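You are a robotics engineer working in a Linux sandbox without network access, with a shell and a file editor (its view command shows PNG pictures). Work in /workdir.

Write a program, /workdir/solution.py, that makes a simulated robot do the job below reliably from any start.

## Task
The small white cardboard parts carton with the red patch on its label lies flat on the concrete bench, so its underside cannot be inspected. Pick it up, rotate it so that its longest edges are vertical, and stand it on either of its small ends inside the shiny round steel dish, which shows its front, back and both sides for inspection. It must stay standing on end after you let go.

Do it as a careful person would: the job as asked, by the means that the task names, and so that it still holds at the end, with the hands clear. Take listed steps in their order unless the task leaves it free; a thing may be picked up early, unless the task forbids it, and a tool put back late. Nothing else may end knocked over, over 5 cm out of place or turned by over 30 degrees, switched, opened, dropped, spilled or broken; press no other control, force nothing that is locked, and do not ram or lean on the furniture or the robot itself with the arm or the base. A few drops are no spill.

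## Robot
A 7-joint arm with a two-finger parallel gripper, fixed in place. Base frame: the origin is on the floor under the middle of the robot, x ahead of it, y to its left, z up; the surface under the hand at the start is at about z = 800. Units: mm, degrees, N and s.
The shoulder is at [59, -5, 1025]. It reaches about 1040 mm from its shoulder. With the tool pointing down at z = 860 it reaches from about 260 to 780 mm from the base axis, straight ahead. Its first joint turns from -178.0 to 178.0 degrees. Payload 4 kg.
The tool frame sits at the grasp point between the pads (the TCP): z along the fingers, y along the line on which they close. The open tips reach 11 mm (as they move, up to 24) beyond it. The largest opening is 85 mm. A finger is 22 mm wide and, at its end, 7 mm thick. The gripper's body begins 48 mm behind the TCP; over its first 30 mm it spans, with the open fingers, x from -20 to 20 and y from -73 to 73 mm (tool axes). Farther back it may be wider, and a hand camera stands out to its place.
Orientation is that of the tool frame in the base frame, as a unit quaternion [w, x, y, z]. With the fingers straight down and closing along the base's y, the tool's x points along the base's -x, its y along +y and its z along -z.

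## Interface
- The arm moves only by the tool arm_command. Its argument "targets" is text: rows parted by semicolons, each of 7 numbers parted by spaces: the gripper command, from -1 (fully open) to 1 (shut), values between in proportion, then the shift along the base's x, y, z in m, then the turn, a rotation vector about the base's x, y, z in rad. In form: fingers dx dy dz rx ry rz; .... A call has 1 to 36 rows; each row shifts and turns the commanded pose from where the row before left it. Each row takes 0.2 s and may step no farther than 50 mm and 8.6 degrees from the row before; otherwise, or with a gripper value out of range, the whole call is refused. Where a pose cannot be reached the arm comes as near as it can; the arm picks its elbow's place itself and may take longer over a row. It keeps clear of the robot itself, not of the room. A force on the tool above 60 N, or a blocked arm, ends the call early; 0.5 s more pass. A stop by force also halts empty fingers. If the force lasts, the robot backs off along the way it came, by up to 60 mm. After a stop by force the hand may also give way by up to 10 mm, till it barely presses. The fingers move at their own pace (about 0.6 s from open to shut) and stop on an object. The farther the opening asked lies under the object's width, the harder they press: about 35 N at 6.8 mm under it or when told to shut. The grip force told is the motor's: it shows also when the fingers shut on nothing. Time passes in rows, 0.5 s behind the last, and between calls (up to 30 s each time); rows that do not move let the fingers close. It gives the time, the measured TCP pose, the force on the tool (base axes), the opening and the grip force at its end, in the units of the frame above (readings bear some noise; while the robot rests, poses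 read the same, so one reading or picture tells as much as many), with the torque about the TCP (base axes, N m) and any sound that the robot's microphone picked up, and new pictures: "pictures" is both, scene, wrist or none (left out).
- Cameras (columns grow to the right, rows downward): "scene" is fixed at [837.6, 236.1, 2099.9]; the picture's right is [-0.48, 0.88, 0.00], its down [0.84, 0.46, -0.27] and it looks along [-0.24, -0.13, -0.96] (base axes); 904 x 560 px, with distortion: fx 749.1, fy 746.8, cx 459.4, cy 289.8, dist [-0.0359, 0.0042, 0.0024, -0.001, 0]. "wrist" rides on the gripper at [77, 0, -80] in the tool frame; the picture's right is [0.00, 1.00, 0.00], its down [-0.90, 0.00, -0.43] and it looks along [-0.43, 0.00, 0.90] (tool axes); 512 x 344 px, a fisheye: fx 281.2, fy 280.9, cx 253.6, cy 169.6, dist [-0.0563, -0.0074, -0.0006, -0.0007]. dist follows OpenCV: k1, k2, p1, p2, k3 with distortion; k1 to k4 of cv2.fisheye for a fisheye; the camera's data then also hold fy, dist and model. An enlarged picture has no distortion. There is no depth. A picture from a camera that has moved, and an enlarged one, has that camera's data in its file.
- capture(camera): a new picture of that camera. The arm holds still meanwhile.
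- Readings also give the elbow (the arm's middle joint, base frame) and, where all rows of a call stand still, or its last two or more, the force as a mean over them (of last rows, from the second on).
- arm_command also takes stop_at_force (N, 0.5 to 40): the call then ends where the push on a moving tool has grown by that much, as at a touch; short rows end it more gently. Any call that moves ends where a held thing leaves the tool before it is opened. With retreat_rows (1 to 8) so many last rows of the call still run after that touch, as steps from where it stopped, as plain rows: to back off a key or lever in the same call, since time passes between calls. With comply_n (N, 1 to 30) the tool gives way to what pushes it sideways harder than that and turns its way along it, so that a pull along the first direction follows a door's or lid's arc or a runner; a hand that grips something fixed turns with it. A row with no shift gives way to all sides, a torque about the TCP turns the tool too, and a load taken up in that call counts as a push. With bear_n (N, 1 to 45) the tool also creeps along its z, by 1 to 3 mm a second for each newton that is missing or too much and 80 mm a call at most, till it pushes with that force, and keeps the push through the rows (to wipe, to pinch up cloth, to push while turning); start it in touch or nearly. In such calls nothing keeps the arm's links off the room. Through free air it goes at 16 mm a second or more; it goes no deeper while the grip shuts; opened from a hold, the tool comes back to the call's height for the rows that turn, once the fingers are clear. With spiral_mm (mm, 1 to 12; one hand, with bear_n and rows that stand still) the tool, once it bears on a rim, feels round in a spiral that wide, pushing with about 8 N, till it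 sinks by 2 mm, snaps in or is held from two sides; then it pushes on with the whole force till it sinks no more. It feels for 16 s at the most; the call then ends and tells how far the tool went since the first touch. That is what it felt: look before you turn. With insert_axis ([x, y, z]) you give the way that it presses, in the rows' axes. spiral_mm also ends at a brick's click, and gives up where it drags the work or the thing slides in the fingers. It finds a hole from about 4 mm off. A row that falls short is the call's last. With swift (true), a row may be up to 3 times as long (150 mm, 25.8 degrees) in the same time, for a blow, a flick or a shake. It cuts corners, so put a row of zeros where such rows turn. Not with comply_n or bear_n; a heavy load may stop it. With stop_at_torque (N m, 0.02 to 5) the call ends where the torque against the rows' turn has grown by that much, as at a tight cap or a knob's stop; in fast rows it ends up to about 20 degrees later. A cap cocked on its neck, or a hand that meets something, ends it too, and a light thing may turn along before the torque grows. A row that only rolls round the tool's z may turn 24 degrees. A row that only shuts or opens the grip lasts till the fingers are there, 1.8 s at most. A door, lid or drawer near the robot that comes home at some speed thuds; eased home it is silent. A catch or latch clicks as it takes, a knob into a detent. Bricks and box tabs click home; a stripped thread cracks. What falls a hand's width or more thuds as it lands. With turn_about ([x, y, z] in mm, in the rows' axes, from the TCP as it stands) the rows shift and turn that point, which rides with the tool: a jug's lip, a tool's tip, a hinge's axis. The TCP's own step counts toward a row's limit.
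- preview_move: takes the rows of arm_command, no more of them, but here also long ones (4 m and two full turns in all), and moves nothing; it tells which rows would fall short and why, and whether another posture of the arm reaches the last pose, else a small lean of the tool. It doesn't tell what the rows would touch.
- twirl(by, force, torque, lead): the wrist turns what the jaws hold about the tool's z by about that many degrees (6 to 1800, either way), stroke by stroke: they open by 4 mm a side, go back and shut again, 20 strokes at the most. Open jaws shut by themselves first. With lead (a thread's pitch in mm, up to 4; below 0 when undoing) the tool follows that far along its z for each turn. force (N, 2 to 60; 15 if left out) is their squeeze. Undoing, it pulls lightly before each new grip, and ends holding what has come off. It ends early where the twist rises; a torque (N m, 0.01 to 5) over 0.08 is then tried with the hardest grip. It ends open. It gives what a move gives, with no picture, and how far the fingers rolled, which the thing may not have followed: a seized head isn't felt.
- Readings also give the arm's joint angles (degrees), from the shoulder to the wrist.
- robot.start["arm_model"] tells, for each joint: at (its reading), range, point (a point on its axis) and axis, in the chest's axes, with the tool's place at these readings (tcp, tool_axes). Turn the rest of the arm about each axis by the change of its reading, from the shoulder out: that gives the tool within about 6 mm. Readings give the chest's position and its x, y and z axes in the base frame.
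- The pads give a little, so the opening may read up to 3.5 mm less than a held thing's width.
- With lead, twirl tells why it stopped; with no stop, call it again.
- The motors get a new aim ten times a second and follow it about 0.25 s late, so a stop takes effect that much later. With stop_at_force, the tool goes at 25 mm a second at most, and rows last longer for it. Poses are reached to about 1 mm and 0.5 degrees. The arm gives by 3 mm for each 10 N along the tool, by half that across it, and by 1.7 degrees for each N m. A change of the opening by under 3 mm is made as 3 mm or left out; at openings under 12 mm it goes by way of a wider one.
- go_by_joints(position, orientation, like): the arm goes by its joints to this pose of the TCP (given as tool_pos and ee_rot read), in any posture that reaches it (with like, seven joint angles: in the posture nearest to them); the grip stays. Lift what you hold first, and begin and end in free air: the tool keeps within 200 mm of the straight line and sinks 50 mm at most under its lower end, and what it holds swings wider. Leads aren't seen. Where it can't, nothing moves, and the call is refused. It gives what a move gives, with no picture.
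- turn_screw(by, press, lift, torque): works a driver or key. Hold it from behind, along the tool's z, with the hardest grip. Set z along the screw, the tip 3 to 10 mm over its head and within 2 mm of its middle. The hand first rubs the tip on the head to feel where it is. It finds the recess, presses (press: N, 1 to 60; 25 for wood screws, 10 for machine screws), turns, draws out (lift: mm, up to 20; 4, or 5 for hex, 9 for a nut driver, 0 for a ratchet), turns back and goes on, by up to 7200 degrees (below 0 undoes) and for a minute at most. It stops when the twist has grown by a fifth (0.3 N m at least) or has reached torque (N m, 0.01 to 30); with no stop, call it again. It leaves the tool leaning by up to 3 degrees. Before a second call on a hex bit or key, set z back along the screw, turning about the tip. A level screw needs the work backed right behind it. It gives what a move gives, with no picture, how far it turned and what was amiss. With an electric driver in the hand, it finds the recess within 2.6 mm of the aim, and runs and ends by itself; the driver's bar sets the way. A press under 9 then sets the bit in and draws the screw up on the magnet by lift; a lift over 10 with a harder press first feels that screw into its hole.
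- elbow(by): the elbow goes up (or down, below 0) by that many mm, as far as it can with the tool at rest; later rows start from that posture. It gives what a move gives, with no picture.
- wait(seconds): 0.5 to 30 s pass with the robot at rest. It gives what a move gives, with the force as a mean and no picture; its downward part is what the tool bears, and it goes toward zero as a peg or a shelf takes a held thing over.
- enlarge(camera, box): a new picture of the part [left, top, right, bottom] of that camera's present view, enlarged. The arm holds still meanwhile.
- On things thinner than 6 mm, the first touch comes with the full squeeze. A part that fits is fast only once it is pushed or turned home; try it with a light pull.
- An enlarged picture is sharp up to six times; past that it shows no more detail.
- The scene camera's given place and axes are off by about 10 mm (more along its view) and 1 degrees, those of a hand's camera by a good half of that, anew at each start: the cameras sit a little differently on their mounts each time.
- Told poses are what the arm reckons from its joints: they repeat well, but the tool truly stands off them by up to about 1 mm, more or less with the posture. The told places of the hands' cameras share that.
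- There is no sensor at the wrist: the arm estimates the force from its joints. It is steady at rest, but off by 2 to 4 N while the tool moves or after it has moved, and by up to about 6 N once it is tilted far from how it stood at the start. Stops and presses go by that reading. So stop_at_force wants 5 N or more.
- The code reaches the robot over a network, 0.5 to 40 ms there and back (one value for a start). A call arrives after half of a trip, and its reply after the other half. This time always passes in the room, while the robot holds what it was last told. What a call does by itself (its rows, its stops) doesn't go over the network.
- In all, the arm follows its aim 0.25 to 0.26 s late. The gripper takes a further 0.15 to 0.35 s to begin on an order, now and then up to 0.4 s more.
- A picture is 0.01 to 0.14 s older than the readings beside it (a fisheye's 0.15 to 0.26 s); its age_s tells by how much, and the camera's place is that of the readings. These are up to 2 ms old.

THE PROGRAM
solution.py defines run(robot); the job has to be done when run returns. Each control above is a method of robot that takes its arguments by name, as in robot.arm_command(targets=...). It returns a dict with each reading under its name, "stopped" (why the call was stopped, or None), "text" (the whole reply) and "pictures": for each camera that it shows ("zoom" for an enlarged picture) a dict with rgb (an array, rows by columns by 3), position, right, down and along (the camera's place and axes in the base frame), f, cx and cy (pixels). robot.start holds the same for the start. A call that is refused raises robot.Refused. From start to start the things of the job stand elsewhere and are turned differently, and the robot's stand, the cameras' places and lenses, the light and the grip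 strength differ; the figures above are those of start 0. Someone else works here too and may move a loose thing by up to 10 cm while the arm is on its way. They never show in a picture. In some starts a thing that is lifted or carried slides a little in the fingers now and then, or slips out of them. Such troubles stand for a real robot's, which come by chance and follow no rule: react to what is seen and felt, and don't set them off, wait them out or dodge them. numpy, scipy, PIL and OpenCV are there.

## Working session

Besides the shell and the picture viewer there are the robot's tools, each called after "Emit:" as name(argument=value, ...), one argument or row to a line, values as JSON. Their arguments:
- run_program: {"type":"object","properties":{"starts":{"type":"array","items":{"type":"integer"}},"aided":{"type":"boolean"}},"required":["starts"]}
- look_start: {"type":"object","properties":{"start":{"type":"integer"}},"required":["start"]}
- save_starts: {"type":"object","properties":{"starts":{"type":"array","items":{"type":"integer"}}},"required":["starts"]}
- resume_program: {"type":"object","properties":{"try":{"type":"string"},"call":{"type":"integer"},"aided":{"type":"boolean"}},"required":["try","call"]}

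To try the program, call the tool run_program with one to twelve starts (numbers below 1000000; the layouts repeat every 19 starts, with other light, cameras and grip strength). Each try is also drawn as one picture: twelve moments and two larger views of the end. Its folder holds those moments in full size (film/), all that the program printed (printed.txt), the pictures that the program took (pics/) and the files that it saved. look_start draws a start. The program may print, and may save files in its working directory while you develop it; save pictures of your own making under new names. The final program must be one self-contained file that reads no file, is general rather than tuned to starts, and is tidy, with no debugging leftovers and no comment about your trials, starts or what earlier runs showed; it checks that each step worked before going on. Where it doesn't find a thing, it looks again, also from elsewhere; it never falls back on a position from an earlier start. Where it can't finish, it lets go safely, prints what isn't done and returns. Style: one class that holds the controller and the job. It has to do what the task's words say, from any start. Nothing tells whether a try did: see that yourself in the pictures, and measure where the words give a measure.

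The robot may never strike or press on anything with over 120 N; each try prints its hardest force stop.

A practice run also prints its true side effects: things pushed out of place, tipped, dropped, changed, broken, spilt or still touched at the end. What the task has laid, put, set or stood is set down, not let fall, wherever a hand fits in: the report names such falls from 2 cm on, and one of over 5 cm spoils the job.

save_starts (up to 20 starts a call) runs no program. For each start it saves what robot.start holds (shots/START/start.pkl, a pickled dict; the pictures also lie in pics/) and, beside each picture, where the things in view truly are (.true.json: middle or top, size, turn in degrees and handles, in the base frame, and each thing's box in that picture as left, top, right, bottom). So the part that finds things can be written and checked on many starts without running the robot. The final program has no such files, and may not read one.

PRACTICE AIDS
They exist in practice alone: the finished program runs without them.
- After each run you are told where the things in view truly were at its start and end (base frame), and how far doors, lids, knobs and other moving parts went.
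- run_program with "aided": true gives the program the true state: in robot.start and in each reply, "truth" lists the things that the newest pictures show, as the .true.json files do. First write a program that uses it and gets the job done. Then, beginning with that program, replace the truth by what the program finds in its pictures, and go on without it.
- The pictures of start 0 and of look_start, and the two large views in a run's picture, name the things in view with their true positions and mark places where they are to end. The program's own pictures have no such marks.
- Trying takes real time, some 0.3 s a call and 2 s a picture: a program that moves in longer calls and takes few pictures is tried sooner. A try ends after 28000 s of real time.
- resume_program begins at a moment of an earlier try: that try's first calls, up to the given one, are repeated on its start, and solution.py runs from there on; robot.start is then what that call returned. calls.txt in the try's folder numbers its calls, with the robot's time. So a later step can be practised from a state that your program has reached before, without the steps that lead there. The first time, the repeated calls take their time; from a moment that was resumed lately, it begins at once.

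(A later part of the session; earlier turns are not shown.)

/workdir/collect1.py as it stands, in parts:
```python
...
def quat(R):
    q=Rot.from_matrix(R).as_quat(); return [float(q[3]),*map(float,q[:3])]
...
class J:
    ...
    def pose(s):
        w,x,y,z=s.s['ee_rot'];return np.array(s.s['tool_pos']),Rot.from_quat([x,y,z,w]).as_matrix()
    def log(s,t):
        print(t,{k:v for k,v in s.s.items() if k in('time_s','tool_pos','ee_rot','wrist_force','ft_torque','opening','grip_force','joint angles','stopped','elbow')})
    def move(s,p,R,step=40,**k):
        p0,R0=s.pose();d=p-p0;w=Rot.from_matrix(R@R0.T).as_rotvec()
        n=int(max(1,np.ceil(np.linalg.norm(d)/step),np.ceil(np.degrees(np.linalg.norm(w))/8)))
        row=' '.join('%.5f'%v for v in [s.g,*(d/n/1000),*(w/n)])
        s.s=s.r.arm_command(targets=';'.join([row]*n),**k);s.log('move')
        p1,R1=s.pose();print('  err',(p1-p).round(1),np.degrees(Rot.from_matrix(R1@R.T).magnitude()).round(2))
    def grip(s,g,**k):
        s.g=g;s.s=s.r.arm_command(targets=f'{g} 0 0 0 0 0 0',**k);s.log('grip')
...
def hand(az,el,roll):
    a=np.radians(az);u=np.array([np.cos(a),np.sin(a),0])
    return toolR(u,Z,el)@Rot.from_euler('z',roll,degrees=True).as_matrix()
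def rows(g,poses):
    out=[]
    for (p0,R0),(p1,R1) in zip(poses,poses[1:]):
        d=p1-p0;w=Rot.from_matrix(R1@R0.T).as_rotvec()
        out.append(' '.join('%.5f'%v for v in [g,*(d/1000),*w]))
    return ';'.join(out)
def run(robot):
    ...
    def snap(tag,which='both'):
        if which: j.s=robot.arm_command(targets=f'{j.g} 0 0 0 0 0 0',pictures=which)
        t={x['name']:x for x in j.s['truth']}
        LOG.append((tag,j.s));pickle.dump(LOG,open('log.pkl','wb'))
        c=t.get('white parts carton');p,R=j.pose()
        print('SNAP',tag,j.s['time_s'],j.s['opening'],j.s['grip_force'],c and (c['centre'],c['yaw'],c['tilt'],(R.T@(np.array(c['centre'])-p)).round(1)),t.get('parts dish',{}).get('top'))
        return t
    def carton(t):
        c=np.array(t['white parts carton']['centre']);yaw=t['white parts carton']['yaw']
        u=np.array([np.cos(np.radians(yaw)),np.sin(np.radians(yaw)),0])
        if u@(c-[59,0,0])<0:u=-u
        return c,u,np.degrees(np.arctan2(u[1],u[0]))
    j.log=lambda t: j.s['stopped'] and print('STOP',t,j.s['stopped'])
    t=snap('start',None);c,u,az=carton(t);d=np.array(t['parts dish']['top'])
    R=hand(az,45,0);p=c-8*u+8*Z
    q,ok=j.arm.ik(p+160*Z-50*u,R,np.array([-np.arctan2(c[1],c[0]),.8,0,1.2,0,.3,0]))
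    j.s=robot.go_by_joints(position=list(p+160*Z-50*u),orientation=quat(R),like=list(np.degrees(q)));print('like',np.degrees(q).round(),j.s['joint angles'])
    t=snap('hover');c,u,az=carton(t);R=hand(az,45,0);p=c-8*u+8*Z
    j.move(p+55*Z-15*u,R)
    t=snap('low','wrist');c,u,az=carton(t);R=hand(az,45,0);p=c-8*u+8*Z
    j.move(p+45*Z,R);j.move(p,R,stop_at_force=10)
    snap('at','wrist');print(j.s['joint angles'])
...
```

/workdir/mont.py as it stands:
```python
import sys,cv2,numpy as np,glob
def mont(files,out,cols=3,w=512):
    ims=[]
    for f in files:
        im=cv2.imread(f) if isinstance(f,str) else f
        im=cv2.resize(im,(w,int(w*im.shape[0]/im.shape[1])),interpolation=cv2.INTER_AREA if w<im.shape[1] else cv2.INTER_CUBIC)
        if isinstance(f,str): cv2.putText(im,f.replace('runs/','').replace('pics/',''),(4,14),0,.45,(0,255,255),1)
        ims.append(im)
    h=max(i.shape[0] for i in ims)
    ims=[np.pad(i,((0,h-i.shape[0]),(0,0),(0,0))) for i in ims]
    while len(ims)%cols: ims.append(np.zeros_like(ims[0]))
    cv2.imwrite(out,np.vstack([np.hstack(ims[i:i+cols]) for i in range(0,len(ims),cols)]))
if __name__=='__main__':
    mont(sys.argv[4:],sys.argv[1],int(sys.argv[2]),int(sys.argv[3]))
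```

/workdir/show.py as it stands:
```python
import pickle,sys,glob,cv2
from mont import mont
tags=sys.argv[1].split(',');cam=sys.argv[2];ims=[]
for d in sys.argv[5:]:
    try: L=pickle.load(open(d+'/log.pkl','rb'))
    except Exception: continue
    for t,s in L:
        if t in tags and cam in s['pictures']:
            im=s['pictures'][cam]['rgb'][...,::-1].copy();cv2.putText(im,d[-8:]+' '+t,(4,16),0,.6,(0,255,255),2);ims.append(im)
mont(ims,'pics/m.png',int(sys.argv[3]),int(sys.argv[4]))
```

View /workdir/pics/m.png

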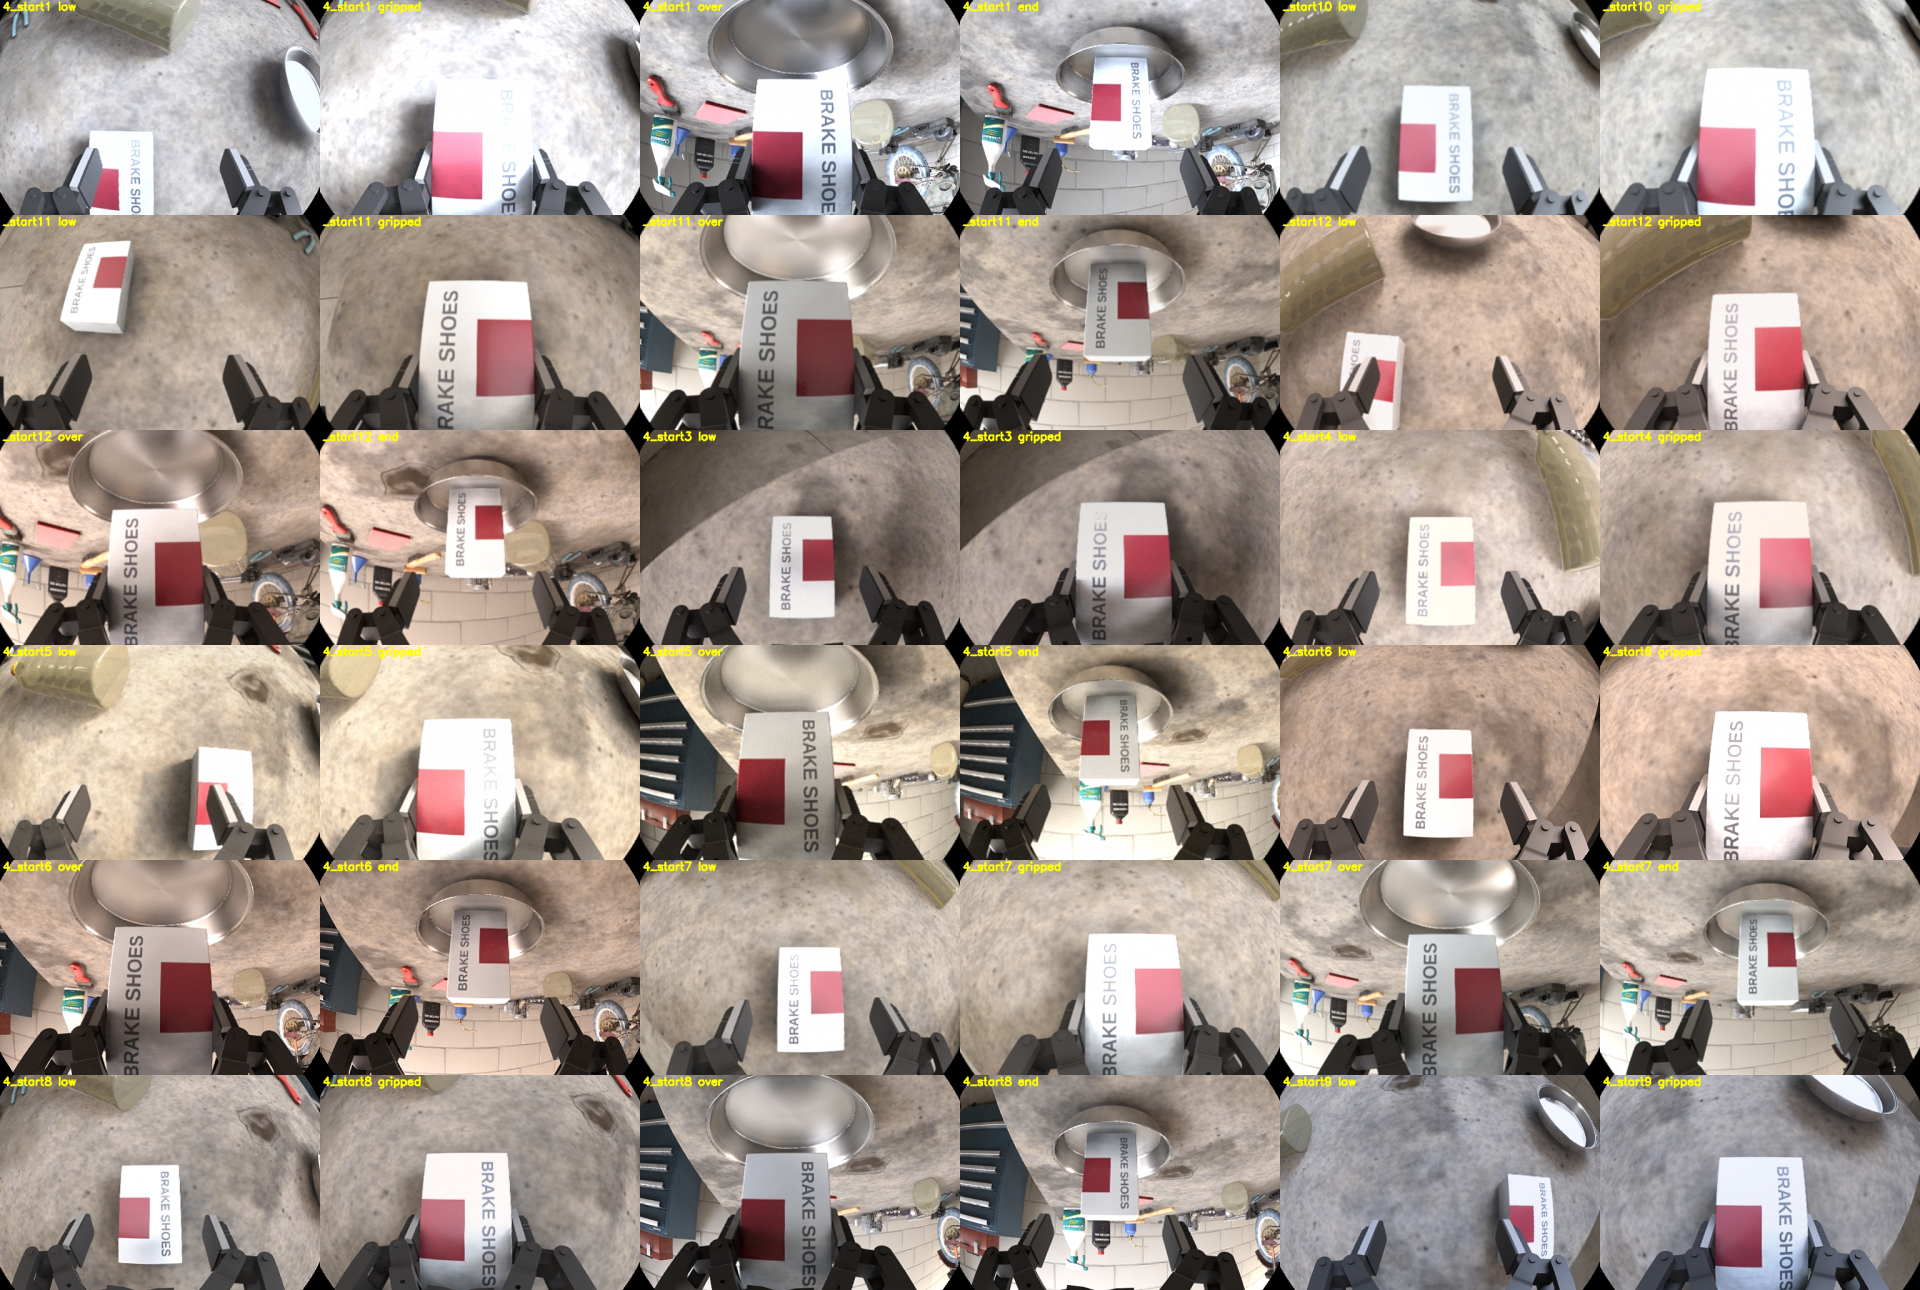

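```bash
cd /workdir; python3 - <<'E'
s=open('collect1.py').read()
head=s[:s.index("    t=snap('start',None)")]
head=head.replace("        print('SNAP'","        if tag in('start','v0'):print('SNAP'")
head=head.replace("print('  err',","(lambda *a:0)('  err',")
body='''
    rng=np.random.default_rng(int(abs(robot.start['pictures']['scene']['rgb'].astype(np.int64).sum())))
    t=snap('start',None);c,u,az=carton(t);d=np.array(t['parts dish']['top'])
    def pro(cam,p):
        v=p-cam['position'];return np.array([cam['cx']+cam['f']*(v@cam['right'])/(v@cam['along']),cam['cy']+cam['f']*(v@cam['down'])/(v@cam['along'])])
    for att in range(3):
        R=hand(az,45,0);p=c-8*u+8*Z
        if att==0: j.s=robot.go_by_joints(position=list(p+160*Z-50*u),orientation=quat(R),like=[-np.degrees(np.arctan2(c[1],c[0])),50,0,90,0,20,0]);snap('hover','wrist')
        j.g=-1;j.move(p+55*Z-15*u,R)
        t=snap('low');c,u,az=carton(t);R=hand(az,45,0);p=c-8*u+8*Z
        j.move(p+45*Z,R);j.move(p,R,step=15)
        j.grip(1);j.move(p+90*Z,R);j.grip(1)
        if j.s['opening']>55: break
        j.grip(-1);t=snap('lost');c,u,az=carton(t)
    rad=np.degrees(np.arctan2(d[1],d[0]-59));p0,R0=j.pose()
    off=rng.choice([20,-20]);a2=rad+off;f=np.array([np.cos(np.radians(a2)),np.sin(np.radians(a2)),0])
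    if rng.random()<.3:
        roll=np.sign(off)*rng.uniform(70,170);ph=(p0+d)/2;ph[2]=915
    else:
        roll=np.sign(off)*rng.uniform(150,180);w=rng.uniform(0,6.28);ph=d+rng.uniform(25,85)*np.array([np.cos(w),np.sin(w),0])-8*f;ph[2]=922
    N=28;path=[(p0,R0)]+[(p0+(ph-p0)*k/N,hand(az+(a2-az)*k/N,45,roll*k/N)) for k in range(1,N+1)]
    j.s=robot.arm_command(targets=rows(1,path));snap('held','wrist');j.grip(-1)
    p3,R3=j.pose();j.move(p3+100*Z-20*f,R3);t=snap('after');print(round(roll),t.get('white parts carton'))
    c=np.array(t['white parts carton']['centre']) if 'white parts carton' in t else ph*[1,1,0]+820*Z
    c=c+rng.normal(0,20,3)*[1,1,0];c[2]=835;rad=np.degrees(np.arctan2(c[1],c[0]-59))
    for k,(o,el,side) in enumerate([(0,50,0),(35,50,90),(-35,50,-90)]):
        R=hand(rad+o,el,0);cam=c+260*Z-30*hand(rad,0,0)[:,2]+side*hand(rad,0,0)[:,1]*(-1 if 0 else 1);p=cam-R@[77,0,-80]
        try:
            if k==0: j.s=robot.go_by_joints(position=list(p),orientation=quat(R),like=[-rad,50,0,90,0,20,0])
            else: j.move(p,R)
        except robot.Refused as e: print(e);continue
        t=snap('v%d'%k,'wrist')
    s0=robot.start;R=hand(rad,70,0);p=np.array(s0['tool_pos']);p[2]=1080
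    try: j.s=robot.go_by_joints(position=list(p),orientation=quat(R),like=[-rad,20,0,90,0,60,0])
    except robot.Refused as e: print(e)
    t=snap('park','scene');m=pro(s0['pictures']['scene'],c);m=np.clip(m,[110,70],[904-110,560-70])
    z=robot.enlarge(camera='scene',box=[int(m[0]-110),int(m[1]-70),int(m[0]+110),int(m[1]+70)]);LOG.append(('zoom',z));pickle.dump(LOG,open('log.pkl','wb'))
'''
open('solution.py','w').write(head+body)
E
cp solution.py collect2.py
```

```text
(no output)
```

Emit:
run_program(
  starts=[20,21,22,24,25,26,27,28,29,30,33,34],
  aided=true,
)

```text
start 20: the program ran to its end; ended at 47 s after 23 calls; force stops 0; side effects: none; picture: runs/005_start20/film.png
truly, at the start (base frame, mm): white parts carton middle [670.0, 196.0, 817.0], turned -179.0 degrees; parts dish top [740.0, -39.0, 814.0], turned 116.0 degrees
truly, at the end (base frame, mm): white parts carton middle [710.0, 75.0, 850.0], turned 119.0 degrees; parts dish top [740.0, -39.0, 814.0], turned 116.0 degrees
SNAP start 0.0 85.0 0.1 ([670.0, 196.0, 817.0], -179.0, 0, array([-370.8, -104. ,  287. ])) [740.0, -39.0, 814.0]
165 {'name': 'white parts carton', 'centre': [710.0, 75.0, 850.0], 'size': [100.0, 60.0, 35.0], 'yaw': 119.0, 'tilt': 90, 'foot_top_z': [800.0, 900.0]}
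SNAP v0 37.3 85.0 0.0 ([710.0, 75.0, 850.0], 119.0, 90, array([-76.1, -31.6, 111.4])) [740.0, -39.0, 814.0]

start 21: the program ran to its end; ended at 51 s after 23 calls; force stops 0; side effects: none; picture: runs/005_start21/film.png
truly, at the start (base frame, mm): white parts carton middle [688.0, 74.0, 817.0], turned -121.0 degrees; parts dish top [702.0, -127.0, 814.0], turned -128.0 degrees; steel parts dish middle [702.0, -127.0, 821.0], turned -128.0 degrees
truly, at the end (base frame, mm): white parts carton middle [709.0, 19.0, 817.0], turned 85.0 degrees; parts dish top [702.0, -127.0, 814.0], turned -128.0 degrees
SNAP start 0.0 85.1 0.2 ([688.0, 74.0, 817.0], -121.0, 0, array([-337.1,  341.1,  210.6])) [702.0, -127.0, 814.0]
167 {'name': 'white parts carton', 'centre': [709.0, 19.0, 817.0], 'size': [100.0, 60.0, 35.0], 'yaw': 85.0, 'tilt': 0, 'foot_top_z': [800.0, 835.0]}
SNAP v0 37.3 85.1 0.1 ([709.0, 19.0, 817.0], 85.0, 0, array([-83.4, -35.6, 149.3])) [702.0, -127.0, 814.0]

start 22: the program ran to its end; ended at 51 s after 32 calls; force stops 0; side effects: none; picture: runs/005_start22/film.png
truly, at the start (base frame, mm): white parts carton middle [660.0, 2.0, 817.0], turned 57.0 degrees; parts dish top [548.0, -335.0, 814.0], turned 8.0 degrees
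truly, at the end (base frame, mm): white parts carton middle [644.0, -157.0, 850.0], turned -74.0 degrees; parts dish top [548.0, -335.0, 814.0], turned 8.0 degrees
SNAP start 0.0 85.1 0.0 ([660.0, 2.0, 817.0], 57.0, 0, array([-200.2,  -14.9,  293.7])) [548.0, -335.0, 814.0]
STOP move stopped in row 3: the held thing left the tool; the commanded pose is now the measured one
-159 {'name': 'white parts carton', 'centre': [644.0, -157.0, 850.0], 'size': [100.0, 60.0, 35.0], 'yaw': -74.0, 'tilt': 90, 'foot_top_z': [800.0, 900.0]}
SNAP v0 40.7 85.1 0.0 ([644.0, -157.0, 850.0], -74.0, 90, array([-60.8,  -8.5, 123.7])) [548.0, -335.0, 814.0]

start 24: the program ran to its end; ended at 70 s after 43 calls; force stops 0; side effects: none; picture: runs/005_start24/film.png
truly, at the start (base frame, mm): white parts carton middle [680.0, 48.0, 817.0], turned 169.0 degrees; parts dish top [695.0, -325.0, 814.0], turned 125.0 degrees
truly, at the end (base frame, mm): white parts carton middle [682.0, 45.0, 817.0], turned 170.0 degrees; parts dish top [695.0, -325.0, 814.0], turned 125.0 degrees
SNAP start 0.0 85.1 0.1 ([680.0, 48.0, 817.0], 169.0, 0, array([-219.9,   66.8,  300.3])) [695.0, -325.0, 814.0]
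STOP move stopped in row 3: the held thing left the tool; the commanded pose is now the measured one
STOP move stopped in row 3: the held thing left the tool; the commanded pose is now the measured one
STOP grip stopped in row 1: the held thing left the tool; the commanded pose is now the measured one
STOP move stopped in row 3: the held thing left the tool; the commanded pose is now the measured one
STOP grip stopped in row 1: the held thing left the tool; the commanded pose is now the measured one
-153 {'name': 'white parts carton', 'centre': [682.0, 45.0, 817.0], 'size': [100.0, 60.0, 35.0], 'yaw': 170.0, 'tilt': 0, 'foot_top_z': [800.0, 835.0]}
SNAP v0 57.0 84.8 0.0 ([682.0, 45.0, 817.0], 170.0, 0, array([-82.6, -39.4, 148.5])) [695.0, -325.0, 814.0]

start 25: the program ran to its end; ended at 54 s after 23 calls; force stops 0; side effects: none; picture: runs/005_start25/film.png
truly, at the start (base frame, mm): white parts carton middle [545.0, 170.0, 817.0], turned -42.0 degrees; parts dish top [702.0, -170.0, 814.0], turned 85.0 degrees; steel parts dish middle [702.0, -170.0, 821.0], turned 85.0 degrees
truly, at the end (base frame, mm): white parts carton middle [644.0, 56.0, 817.0], turned -70.0 degrees; parts dish top [702.0, -170.0, 814.0], turned 85.0 degrees; steel parts dish middle [702.0, -170.0, 821.0], turned 85.0 degrees
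SNAP start 0.0 85.3 0.1 ([545.0, 170.0, 817.0], -42.0, 0, array([-18. , 117.6, 212.4])) [702.0, -170.0, 814.0]
73 {'name': 'white parts carton', 'centre': [644.0, 56.0, 817.0], 'size': [100.0, 60.0, 35.0], 'yaw': -70.0, 'tilt': 0, 'foot_top_z': [800.0, 835.0]}
SNAP v0 41.2 85.3 0.1 ([644.0, 56.0, 817.0], -70.0, 0, array([-70.7,   4.7, 158.8])) [702.0, -170.0, 814.0]

start 26: the program ran to its end; ended at 46 s after 23 calls; force stops 0; side effects: none; picture: runs/005_start26/film.png
truly, at the start (base frame, mm): white parts carton middle [573.0, 312.0, 817.0], turned 26.0 degrees; parts dish top [626.0, -32.0, 814.0], turned -78.0 degrees; steel parts dish middle [626.0, -32.0, 821.0], turned -78.0 degrees
truly, at the end (base frame, mm): white parts carton middle [603.0, -35.0, 864.0], turned -16.0 degrees; parts dish top [626.0, -32.0, 814.0], turned -78.0 degrees; steel parts dish middle [626.0, -32.0, 821.0], turned -78.0 degrees
SNAP start 0.0 85.2 0.1 ([573.0, 312.0, 817.0], 26.0, 0, array([-122.2,  216.4,  306.7])) [626.0, -32.0, 814.0]
-178 {'name': 'white parts carton', 'centre': [603.0, -35.0, 864.0], 'size': [100.0, 60.0, 35.0], 'yaw': -16.0, 'tilt': 90, 'foot_top_z': [814.0, 914.0]}
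SNAP v0 35.2 85.2 0.1 ([603.0, -35.0, 864.0], -16.0, 90, array([-56.6,  19.3, 109.5])) [626.0, -32.0, 814.0]

start 27: the program ran to its end; ended at 53 s after 32 calls; force stops 0; side effects: none; picture: runs/005_start27/film.png
truly, at the start (base frame, mm): white parts carton middle [689.0, 80.0, 817.0], turned -176.0 degrees; parts dish top [748.0, -262.0, 814.0], turned 84.0 degrees
truly, at the end (base frame, mm): white parts carton middle [726.0, -254.0, 864.0], turned 175.0 degrees; parts dish top [748.0, -262.0, 814.0], turned 85.0 degrees
SNAP start 0.0 85.1 0.1 ([689.0, 80.0, 817.0], -176.0, 0, array([-270. , -109.1,  300.2])) [748.0, -262.0, 814.0]
STOP move stopped in row 3: the held thing left the tool; the commanded pose is now the measured one
166 {'name': 'white parts carton', 'centre': [726.0, -254.0, 864.0], 'size': [100.0, 60.0, 35.0], 'yaw': 175.0, 'tilt': 90, 'foot_top_z': [814.0, 914.0]}
SNAP v0 43.3 85.1 0.1 ([726.0, -254.0, 864.0], 175.0, 90, array([-32.8,  52.6, 129.3])) [748.0, -262.0, 814.0]

start 28: the program ran to its end; ended at 46 s after 23 calls; force stops 0; side effects: none; picture: runs/005_start28/film.png
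truly, at the start (base frame, mm): white parts carton middle [660.0, 13.0, 817.0], turned 141.0 degrees; parts dish top [641.0, -272.0, 814.0], turned -93.0 degrees
truly, at the end (base frame, mm): white parts carton middle [753.0, -75.0, 817.0], turned 33.0 degrees; parts dish top [641.0, -272.0, 814.0], turned -93.0 degrees
SNAP start 0.0 85.2 0.1 ([660.0, 13.0, 817.0], 141.0, 0, array([-201.1,  -34.4,  297.4])) [641.0, -272.0, 814.0]
122 {'name': 'white parts carton', 'centre': [753.0, -75.0, 817.0], 'size': [100.0, 60.0, 35.0], 'yaw': 33.0, 'tilt': 0, 'foot_top_z': [800.0, 835.0]}
SNAP v0 36.0 85.2 0.1 ([753.0, -75.0, 817.0], 33.0, 0, array([-82. ,   2.4, 149.5])) [641.0, -272.0, 814.0]

start 29: the program ran to its end; ended at 51 s after 32 calls; force stops 0; side effects: none; picture: runs/005_start29/film.png
truly, at the start (base frame, mm): white parts carton middle [662.0, 51.0, 817.0], turned 151.0 degrees; parts dish top [662.0, -313.0, 814.0], turned 20.0 degrees; steel parts dish middle [662.0, -313.0, 821.0], turned 20.0 degrees
truly, at the end (base frame, mm): white parts carton middle [653.0, -285.0, 864.0], turned 117.0 degrees; parts dish top [662.0, -313.0, 814.0], turned 20.0 degrees; steel parts dish middle [662.0, -313.0, 821.0], turned 20.0 degrees
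SNAP start 0.0 85.1 0.1 ([662.0, 51.0, 817.0], 151.0, 0, array([-344.6,  384.1,  253.5])) [662.0, -313.0, 814.0]
STOP move stopped in row 3: the held thing left the tool; the commanded pose is now the measured one
-166 {'name': 'white parts carton', 'centre': [653.0, -285.0, 864.0], 'size': [100.0, 60.0, 35.0], 'yaw': 117.0, 'tilt': 90, 'foot_top_z': [814.0, 914.0]}
SNAP v0 39.8 85.1 0.0 ([653.0, -285.0, 864.0], 117.0, 90, array([-54.6,  44.1, 111.5])) [662.0, -313.0, 814.0]

start 30: the program ran to its end; ended at 40 s after 23 calls; force stops 0; side effects: none; picture: runs/005_start30/film.png
truly, at the start (base frame, mm): white parts carton middle [648.0, 232.0, 817.0], turned 94.0 degrees; parts dish top [585.0, -136.0, 814.0], turned 70.0 degrees; steel parts dish middle [585.0, -136.0, 821.0], turned 70.0 degrees
truly, at the end (base frame, mm): white parts carton middle [640.0, -15.0, 817.0], turned 88.0 degrees; parts dish top [585.0, -136.0, 814.0], turned 70.0 degrees; steel parts dish middle [585.0, -136.0, 821.0], turned 70.0 degrees
SNAP start 0.0 85.0 0.0 ([648.0, 232.0, 817.0], 94.0, 0, array([-208.5,   96.6,  250.8])) [585.0, -136.0, 814.0]
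-118 {'name': 'white parts carton', 'centre': [640.0, -15.0, 817.0], 'size': [100.0, 60.0, 35.0], 'yaw': 88.0, 'tilt': 0, 'foot_top_z': [800.0, 835.0]}
SNAP v0 29.0 85.0 0.1 ([640.0, -15.0, 817.0], 88.0, 0, array([-56. ,   6.4, 171. ])) [585.0, -136.0, 814.0]

start 33: the program ran to its end; ended at 68 s after 41 calls; force stops 0; side effects: none; picture: runs/005_start33/film.png
truly, at the start (base frame, mm): white parts carton middle [580.0, 154.0, 817.0], turned 75.0 degrees; parts dish top [768.0, -181.0, 814.0], turned 170.0 degrees; steel parts dish middle [768.0, -181.0, 821.0], turned 170.0 degrees
truly, at the end (base frame, mm): white parts carton middle [926.0, -228.0, 824.0], turned 161.0 degrees; parts dish top [768.0, -181.0, 814.0], turned 170.0 degrees; steel parts dish middle [768.0, -181.0, 821.0], turned 170.0 degrees
truly, parts that move: engine degreaser bottle trigger turns from 0 (shut) to 20 (open) degrees: -0 at the start, -0 to -0 on the way, -0 at the end
SNAP start 0.0 85.3 0.0 ([580.0, 154.0, 817.0], 75.0, 0, array([-133.1,  259.6,  224.2])) [768.0, -181.0, 814.0]
STOP move stopped in row 3: the held thing left the tool; the commanded pose is now the measured one
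STOP move stopped in row 3: the held thing left the tool; the commanded pose is now the measured one
160 {'name': 'white parts carton', 'centre': [926.0, -228.0, 824.0], 'size': [100.0, 60.0, 35.0], 'yaw': 161.0, 'tilt': 14, 'foot_top_z': [800.0, 848.0]}
SNAP v0 56.1 85.3 0.1 ([926.0, -228.0, 824.0], 161.0, 14, array([-56.4, -23. , 161.9])) [768.0, -181.0, 814.0]

start 34: the program ran to its end; ended at 42 s after 23 calls; force stops 0; side effects: none; picture: runs/005_start34/film.png
truly, at the start (base frame, mm): white parts carton middle [461.0, 218.0, 817.0], turned 55.0 degrees; parts dish top [754.0, -233.0, 814.0], turned 31.0 degrees
truly, at the end (base frame, mm): white parts carton middle [594.0, -56.0, 817.0], turned 57.0 degrees; parts dish top [754.0, -233.0, 814.0], turned 31.0 degrees
SNAP start 0.0 85.2 0.2 ([461.0, 218.0, 817.0], 55.0, 0, array([ -23.2, -103.7,  249.7])) [754.0, -233.0, 814.0]
-113 {'name': 'white parts carton', 'centre': [594.0, -56.0, 817.0], 'size': [100.0, 60.0, 35.0], 'yaw': 57.0, 'tilt': 0, 'foot_top_z': [800.0, 835.0]}
SNAP v0 32.1 85.2 0.1 ([594.0, -56.0, 817.0], 57.0, 0, array([-94. ,  36.4, 139.1])) [754.0, -233.0, 814.0]
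```

```bash
cd /workdir; cat runs/005_start24/calls.txt | tr '\n' ';'; python3 - <<'E'
import pickle
for d in ('005_start24','005_start33'):
  for t,s in pickle.load(open(f'runs/{d}/log.pkl','rb')):
    c=[x for x in s['truth'] if 'carton' in x['name']]
    print(t,s.get('time_s'),s.get('tool_pos'),s.get('opening'),s.get('grip_force'),s.get('wrist_force'),c and (c[0]['centre'],c[0]['yaw']))
E
python3 show.py v0,v1,park wrist 6 320 runs/005_*; cp pics/m.png pics/m2.png; python3 show.py zoom zoom 4 450 runs/005_*
```

```text
1 9.9 s go_by_joints;2 10.6 s arm_command;3 11.7 s arm_command;4 12.4 s arm_command;5 13.1 s arm_command;6 14.2 s arm_command;7 16.1 s arm_command;8 17.6 s arm_command;9 18.8 s arm_command;10 20.3 s arm_command;11 21.0 s arm_command;12 21.9 s arm_command;13 22.6 s arm_command;14 23.3 s arm_command;15 24.4 s arm_command;16 26.0 s arm_command;17 27.5 s arm_command;18 28.0 s arm_command;19 29.6 s arm_command;20 30.2 s arm_command;21 31.0 s arm_command;22 31.7 s arm_command;23 32.4 s arm_command;24 33.5 s arm_command;25 35.3 s arm_command;26 36.8 s arm_command;27 37.2 s arm_command;28 38.9 s arm_command;29 39.6 s arm_command;30 45.8 s arm_command;31 47.3 s arm_command;32 48.0 s arm_command;33 49.1 s arm_command;34 49.8 s arm_command;35 56.3 s go_by_joints;36 57.0 s arm_command;37 59.6 s arm_command;38 61.1 s arm_command;39 63.9 s arm_command;40 64.6 s arm_command;41 69.5 s go_by_joints;42 70.2 s arm_command;43 70.2 s enlarge;start 0.0 [459.5, -19.4, 1116.7] 85.1 0.1 [0.0, 0.0, 0.0] ([680.0, 48.0, 817.0], 169.0)
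hover 10.6 [623.5, 59.1, 985.1] 85.1 0.0 [1.2, -0.7, -0.6] ([680.0, 48.0, 817.0], 169.0)
low 12.4 [656.4, 52.4, 880.2] 85.1 0.2 [0.3, -0.1, -1.3] ([680.0, 48.0, 817.0], 169.0)
lost 21.0 [671.8, 48.4, 915.5] 84.8 0.0 [1.0, -1.4, -0.9] ([683.0, 46.0, 817.0], 169.0)
low 22.6 [660.5, 49.9, 879.9] 84.8 0.0 [1.0, -0.1, -0.3] ([683.0, 46.0, 817.0], 169.0)
lost 30.2 [675.4, 47.7, 915.7] 85.1 0.0 [2.3, -0.9, -0.9] ([684.0, 43.0, 817.0], 171.0)
low 31.7 [660.8, 46.1, 879.9] 85.1 0.1 [1.9, -1.2, -1.5] ([684.0, 43.0, 817.0], 171.0)
lost 39.6 [676.2, 44.2, 915.4] 85.1 0.1 [0.7, -0.7, -0.1] ([682.0, 45.0, 817.0], 170.0)
held 47.3 [713.0, -364.1, 920.8] 84.8 0.2 [-0.4, -0.3, -2.0] ([682.0, 45.0, 817.0], 170.0)
after 49.8 [698.7, -349.2, 1021.5] 84.8 0.0 [0.1, -1.7, -1.3] ([682.0, 45.0, 817.0], 170.0)
v0 57.0 [651.0, 6.0, 984.1] 84.8 0.0 [2.9, -0.8, -0.5] ([682.0, 45.0, 817.0], 170.0)
v1 61.1 [652.7, -87.5, 984.5] 84.8 0.1 [0.9, -2.0, 0.1] ([682.0, 45.0, 817.0], 170.0)
v2 64.6 [651.1, 100.0, 984.5] 84.8 0.1 [-0.3, -0.8, -0.8] ([682.0, 45.0, 817.0], 170.0)
park 70.2 [459.8, -19.5, 1080.0] 84.8 0.1 [2.0, -0.7, -0.5] ([682.0, 45.0, 817.0], 170.0)
zoom None None None None None ([682.0, 45.0, 817.0], 170.0)
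start 0.0 [446.8, -105.8, 1040.9] 85.3 0.0 [0.0, 0.0, 0.0] ([580.0, 154.0, 817.0], 75.0)
hover 12.5 [564.7, 98.1, 985.2] 85.3 0.1 [0.9, -0.6, 0.8] ([580.0, 154.0, 817.0], 75.0)
low 14.3 [574.2, 132.2, 880.1] 85.3 0.1 [0.9, -1.5, 1.6] ([580.0, 154.0, 817.0], 75.0)
lost 22.1 [577.1, 146.9, 915.7] 84.8 0.0 [1.3, -2.0, -0.7] ([582.0, 158.0, 817.0], 71.0)
low 23.6 [573.9, 136.0, 879.7] 84.8 0.0 [1.5, -0.7, 2.4] ([582.0, 158.0, 817.0], 71.0)
lost 31.8 [580.2, 150.6, 914.7] 85.3 0.1 [0.5, -1.0, 0.1] ([590.0, 164.0, 817.0], 74.0)
low 33.4 [583.6, 141.5, 879.8] 85.3 0.0 [0.9, -1.0, 0.4] ([590.0, 164.0, 817.0], 74.0)
held 45.9 [823.1, -207.2, 923.3] 60.1 30.1 [-0.3, -1.3, -0.2] ([837.0, -205.0, 914.0], -82.0)
after 49.0 [803.5, -209.7, 1022.7] 85.3 0.2 [-0.3, -0.6, 0.9] ([926.0, -228.0, 824.0], 161.0)
v0 56.1 [861.7, -233.3, 984.5] 85.3 0.1 [-1.1, -1.2, 0.4] ([926.0, -228.0, 824.0], 161.0)
v1 58.5 [837.0, -324.6, 983.4] 85.3 0.0 [0.3, -0.5, 1.8] ([926.0, -228.0, 824.0], 161.0)
v2 62.1 [889.8, -143.7, 984.7] 85.3 0.1 [0.2, -0.9, 1.8] ([926.0, -228.0, 824.0], 161.0)
park 67.7 [446.9, -105.9, 1079.6] 85.3 0.2 [1.0, -0.9, 2.2] ([926.0, -228.0, 824.0], 161.0)
zoom None None None None None ([926.0, -228.0, 824.0], 161.0)
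```

View /workdir/pics/m2.png

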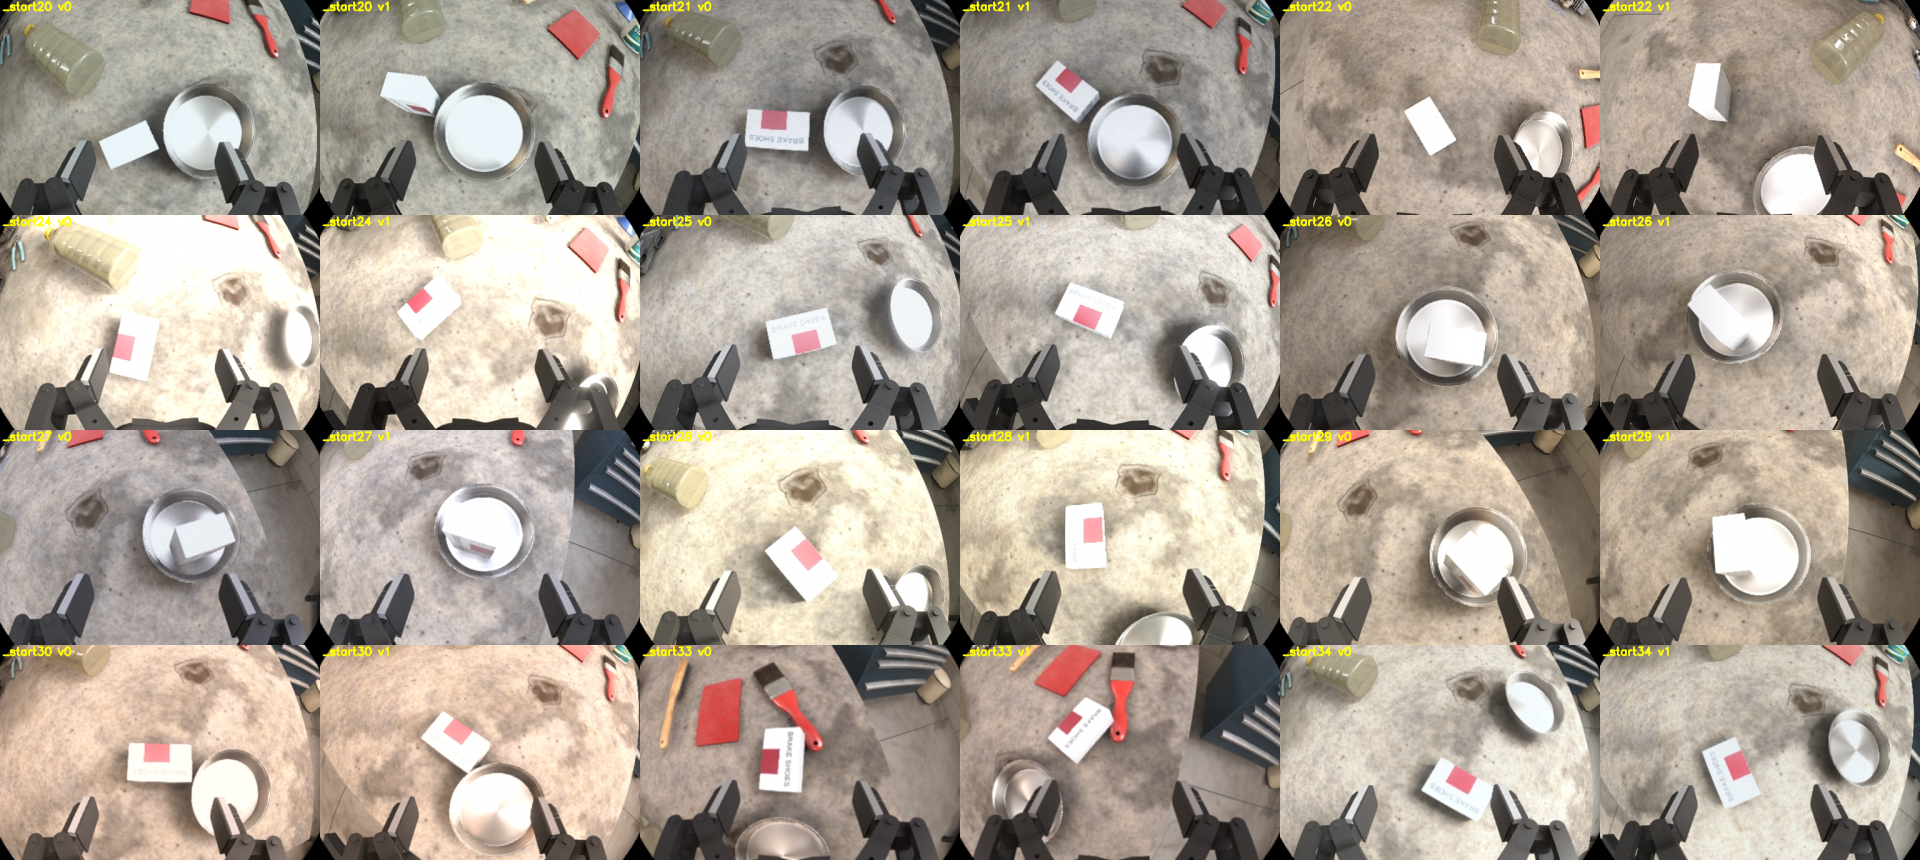

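```bash
cd /workdir; python3 - <<'E'
s=open('collect2.py').read()
head=s[:s.index("    rng=np")]
body='''
    j.log=lambda t:0
    t=snap('start',None);c,u,az=carton(t)
    R=hand(az,45,0);p=c-8*u+8*Z
    j.s=robot.go_by_joints(position=list(p+160*Z-50*u),orientation=quat(R),like=[-np.degrees(np.arctan2(c[1],c[0])),50,0,90,0,20,0])
    j.move(p+55*Z-15*u,R)
    for att,step in enumerate((8,8,33,8,33)):
        t=snap('low','scene')
        if 'white parts carton' not in t: t=snap('low','wrist')
        c,u,az=carton(t);R=hand(az,45,0);p=c-8*u+8*Z
        j.move(p+45*Z,R);j.move(p,R,step=15)
        j.grip(1);g=j.s['grip_force'];t0=j.s['time_s'];j.move(p+100*Z,R,step=step)
        print('step',step,'grip',g,'h',round(j.s['tool_pos'][2]-p[2]),'dt',round(j.s['time_s']-t0,1),j.s['opening'],(j.s['stopped'] or '')[:40])
        if j.s['opening']>55:
            j.move(p+10*Z,R,step=20);j.move(p-10*Z,R,stop_at_force=7);print('   down',j.s['opening'])
        j.grip(-1);j.move(p+55*Z-15*u,R)
'''
open('solution.py','w').write(head+body)
E
```

```text
(no output)
```

Emit:
run_program(
  starts=[3,24,33,27],
  aided=true,
)

```text
start 3: the program ran to its end; ended at 61 s after 45 calls; force stops 0; side effects: none; picture: runs/006_start3/film.png
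truly, at the start (base frame, mm): white parts carton middle [660.0, 2.0, 817.0], turned 58.0 degrees; parts dish top [548.0, -335.0, 814.0], turned 8.0 degrees
truly, at the end (base frame, mm): white parts carton middle [662.0, 2.0, 817.0], turned 57.0 degrees; parts dish top [548.0, -335.0, 814.0], turned 8.0 degrees; steel parts dish middle [548.0, -335.0, 821.0], turned 8.0 degrees; petrol bottle middle [879.0, -382.0, 843.0], turned 59.0 degrees
SNAP start 0.0 85.0 0.0 ([660.0, 2.0, 817.0], 58.0, 0, array([-261.8, -225.8,  308.4])) [548.0, -335.0, 814.0]
step 8 grip 34.1 h 100 dt 3.1 59.8 
   down 0.0
step 8 grip 33.5 h 43 dt 1.7 22.0 stopped in row 6: the held thing left th
step 33 grip 33.7 h 100 dt 1.3 59.8 
   down 59.8
step 8 grip 34.0 h 100 dt 3.1 59.8 
   down 59.8
step 33 grip 34.1 h 100 dt 1.3 59.8 
   down 59.8

start 24: the program ran to its end; ended at 64 s after 43 calls; force stops 0; side effects: none; picture: runs/006_start24/film.png
truly, at the start (base frame, mm): white parts carton middle [680.0, 48.0, 817.0], turned 169.0 degrees; parts dish top [695.0, -325.0, 814.0], turned 125.0 degrees
truly, at the end (base frame, mm): white parts carton middle [705.0, 132.0, 817.0], turned 164.0 degrees; parts dish top [695.0, -325.0, 814.0], turned 125.0 degrees; petrol bottle middle [882.0, 179.0, 843.0], turned 149.0 degrees; bottle cap middle [947.0, 288.0, 843.0], turned 149.0 degrees; pliers middle [970.0, 470.0, 808.0], turned 38.0 degrees
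SNAP start 0.0 85.1 0.1 ([680.0, 48.0, 817.0], 169.0, 0, array([-219.9,   66.8,  300.3])) [695.0, -325.0, 814.0]
step 8 grip 24.5 h 56 dt 2.1 13.6 stopped in row 8: the held thing left th
step 8 grip 24.6 h 56 dt 1.8 49.6 stopped in row 8: the held thing left th
step 33 grip 24.9 h 100 dt 1.4 60.0 
   down 60.0
step 8 grip 24.4 h 100 dt 3.1 60.0 
   down 60.0
step 33 grip 24.6 h 101 dt 1.3 60.0 
   down 60.0

start 33: the program ran to its end; ended at 67 s after 43 calls; force stops 0; side effects: none; picture: runs/006_start33/film.png
truly, at the start (base frame, mm): white parts carton middle [580.0, 154.0, 817.0], turned 75.0 degrees; parts dish top [768.0, -181.0, 814.0], turned 170.0 degrees; steel parts dish middle [768.0, -181.0, 821.0], turned 170.0 degrees
truly, at the end (base frame, mm): white parts carton middle [595.0, 83.0, 817.0], turned 79.0 degrees; parts dish top [768.0, -181.0, 814.0], turned 170.0 degrees; steel parts dish middle [768.0, -181.0, 821.0], turned 170.0 degrees; petrol bottle middle [882.0, 229.0, 843.0], turned 149.0 degrees
SNAP start 0.0 85.3 0.0 ([580.0, 154.0, 817.0], 75.0, 0, array([-133.1,  259.6,  224.2])) [768.0, -181.0, 814.0]
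step 8 grip 29.6 h 101 dt 3.4 37.9 stopped in row 13: the held thing left t
step 8 grip 30.0 h 101 dt 3.1 60.1 
   down 60.1
step 33 grip 30.2 h 95 dt 1.3 13.2 stopped in row 4: the held thing left th
step 8 grip 29.9 h 100 dt 3.1 60.1 
   down 60.1
step 33 grip 30.0 h 100 dt 1.3 60.1 
   down 60.1

start 27: the program ran to its end; ended at 63 s after 43 calls; force stops 0; side effects: none; picture: runs/006_start27/film.png
truly, at the start (base frame, mm): white parts carton middle [689.0, 80.0, 817.0], turned -176.0 degrees; parts dish top [748.0, -262.0, 814.0], turned 84.0 degrees
truly, at the end (base frame, mm): white parts carton middle [695.0, 79.0, 817.0], turned -174.0 degrees; parts dish top [748.0, -262.0, 814.0], turned 84.0 degrees; petrol bottle middle [932.0, 229.0, 843.0], turned 149.0 degrees; steel parts dish middle [748.0, -262.0, 821.0], turned 84.0 degrees; bottle cap middle [997.0, 338.0, 843.0], turned 149.0 degrees
SNAP start 0.0 85.1 0.1 ([689.0, 80.0, 817.0], -176.0, 0, array([-270. , -109.1,  300.2])) [748.0, -262.0, 814.0]
step 8 grip 31.3 h 79 dt 2.6 7.7 stopped in row 11: the held thing left t
step 8 grip 31.7 h 101 dt 3.1 60.2 
   down 60.2
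step 33 grip 31.9 h 93 dt 1.4 0.0 stopped in row 4: the held thing left th
step 8 grip 31.9 h 100 dt 3.1 60.2 
   down 60.2
step 33 grip 31.7 h 100 dt 1.6 60.2 
   down 60.2
```

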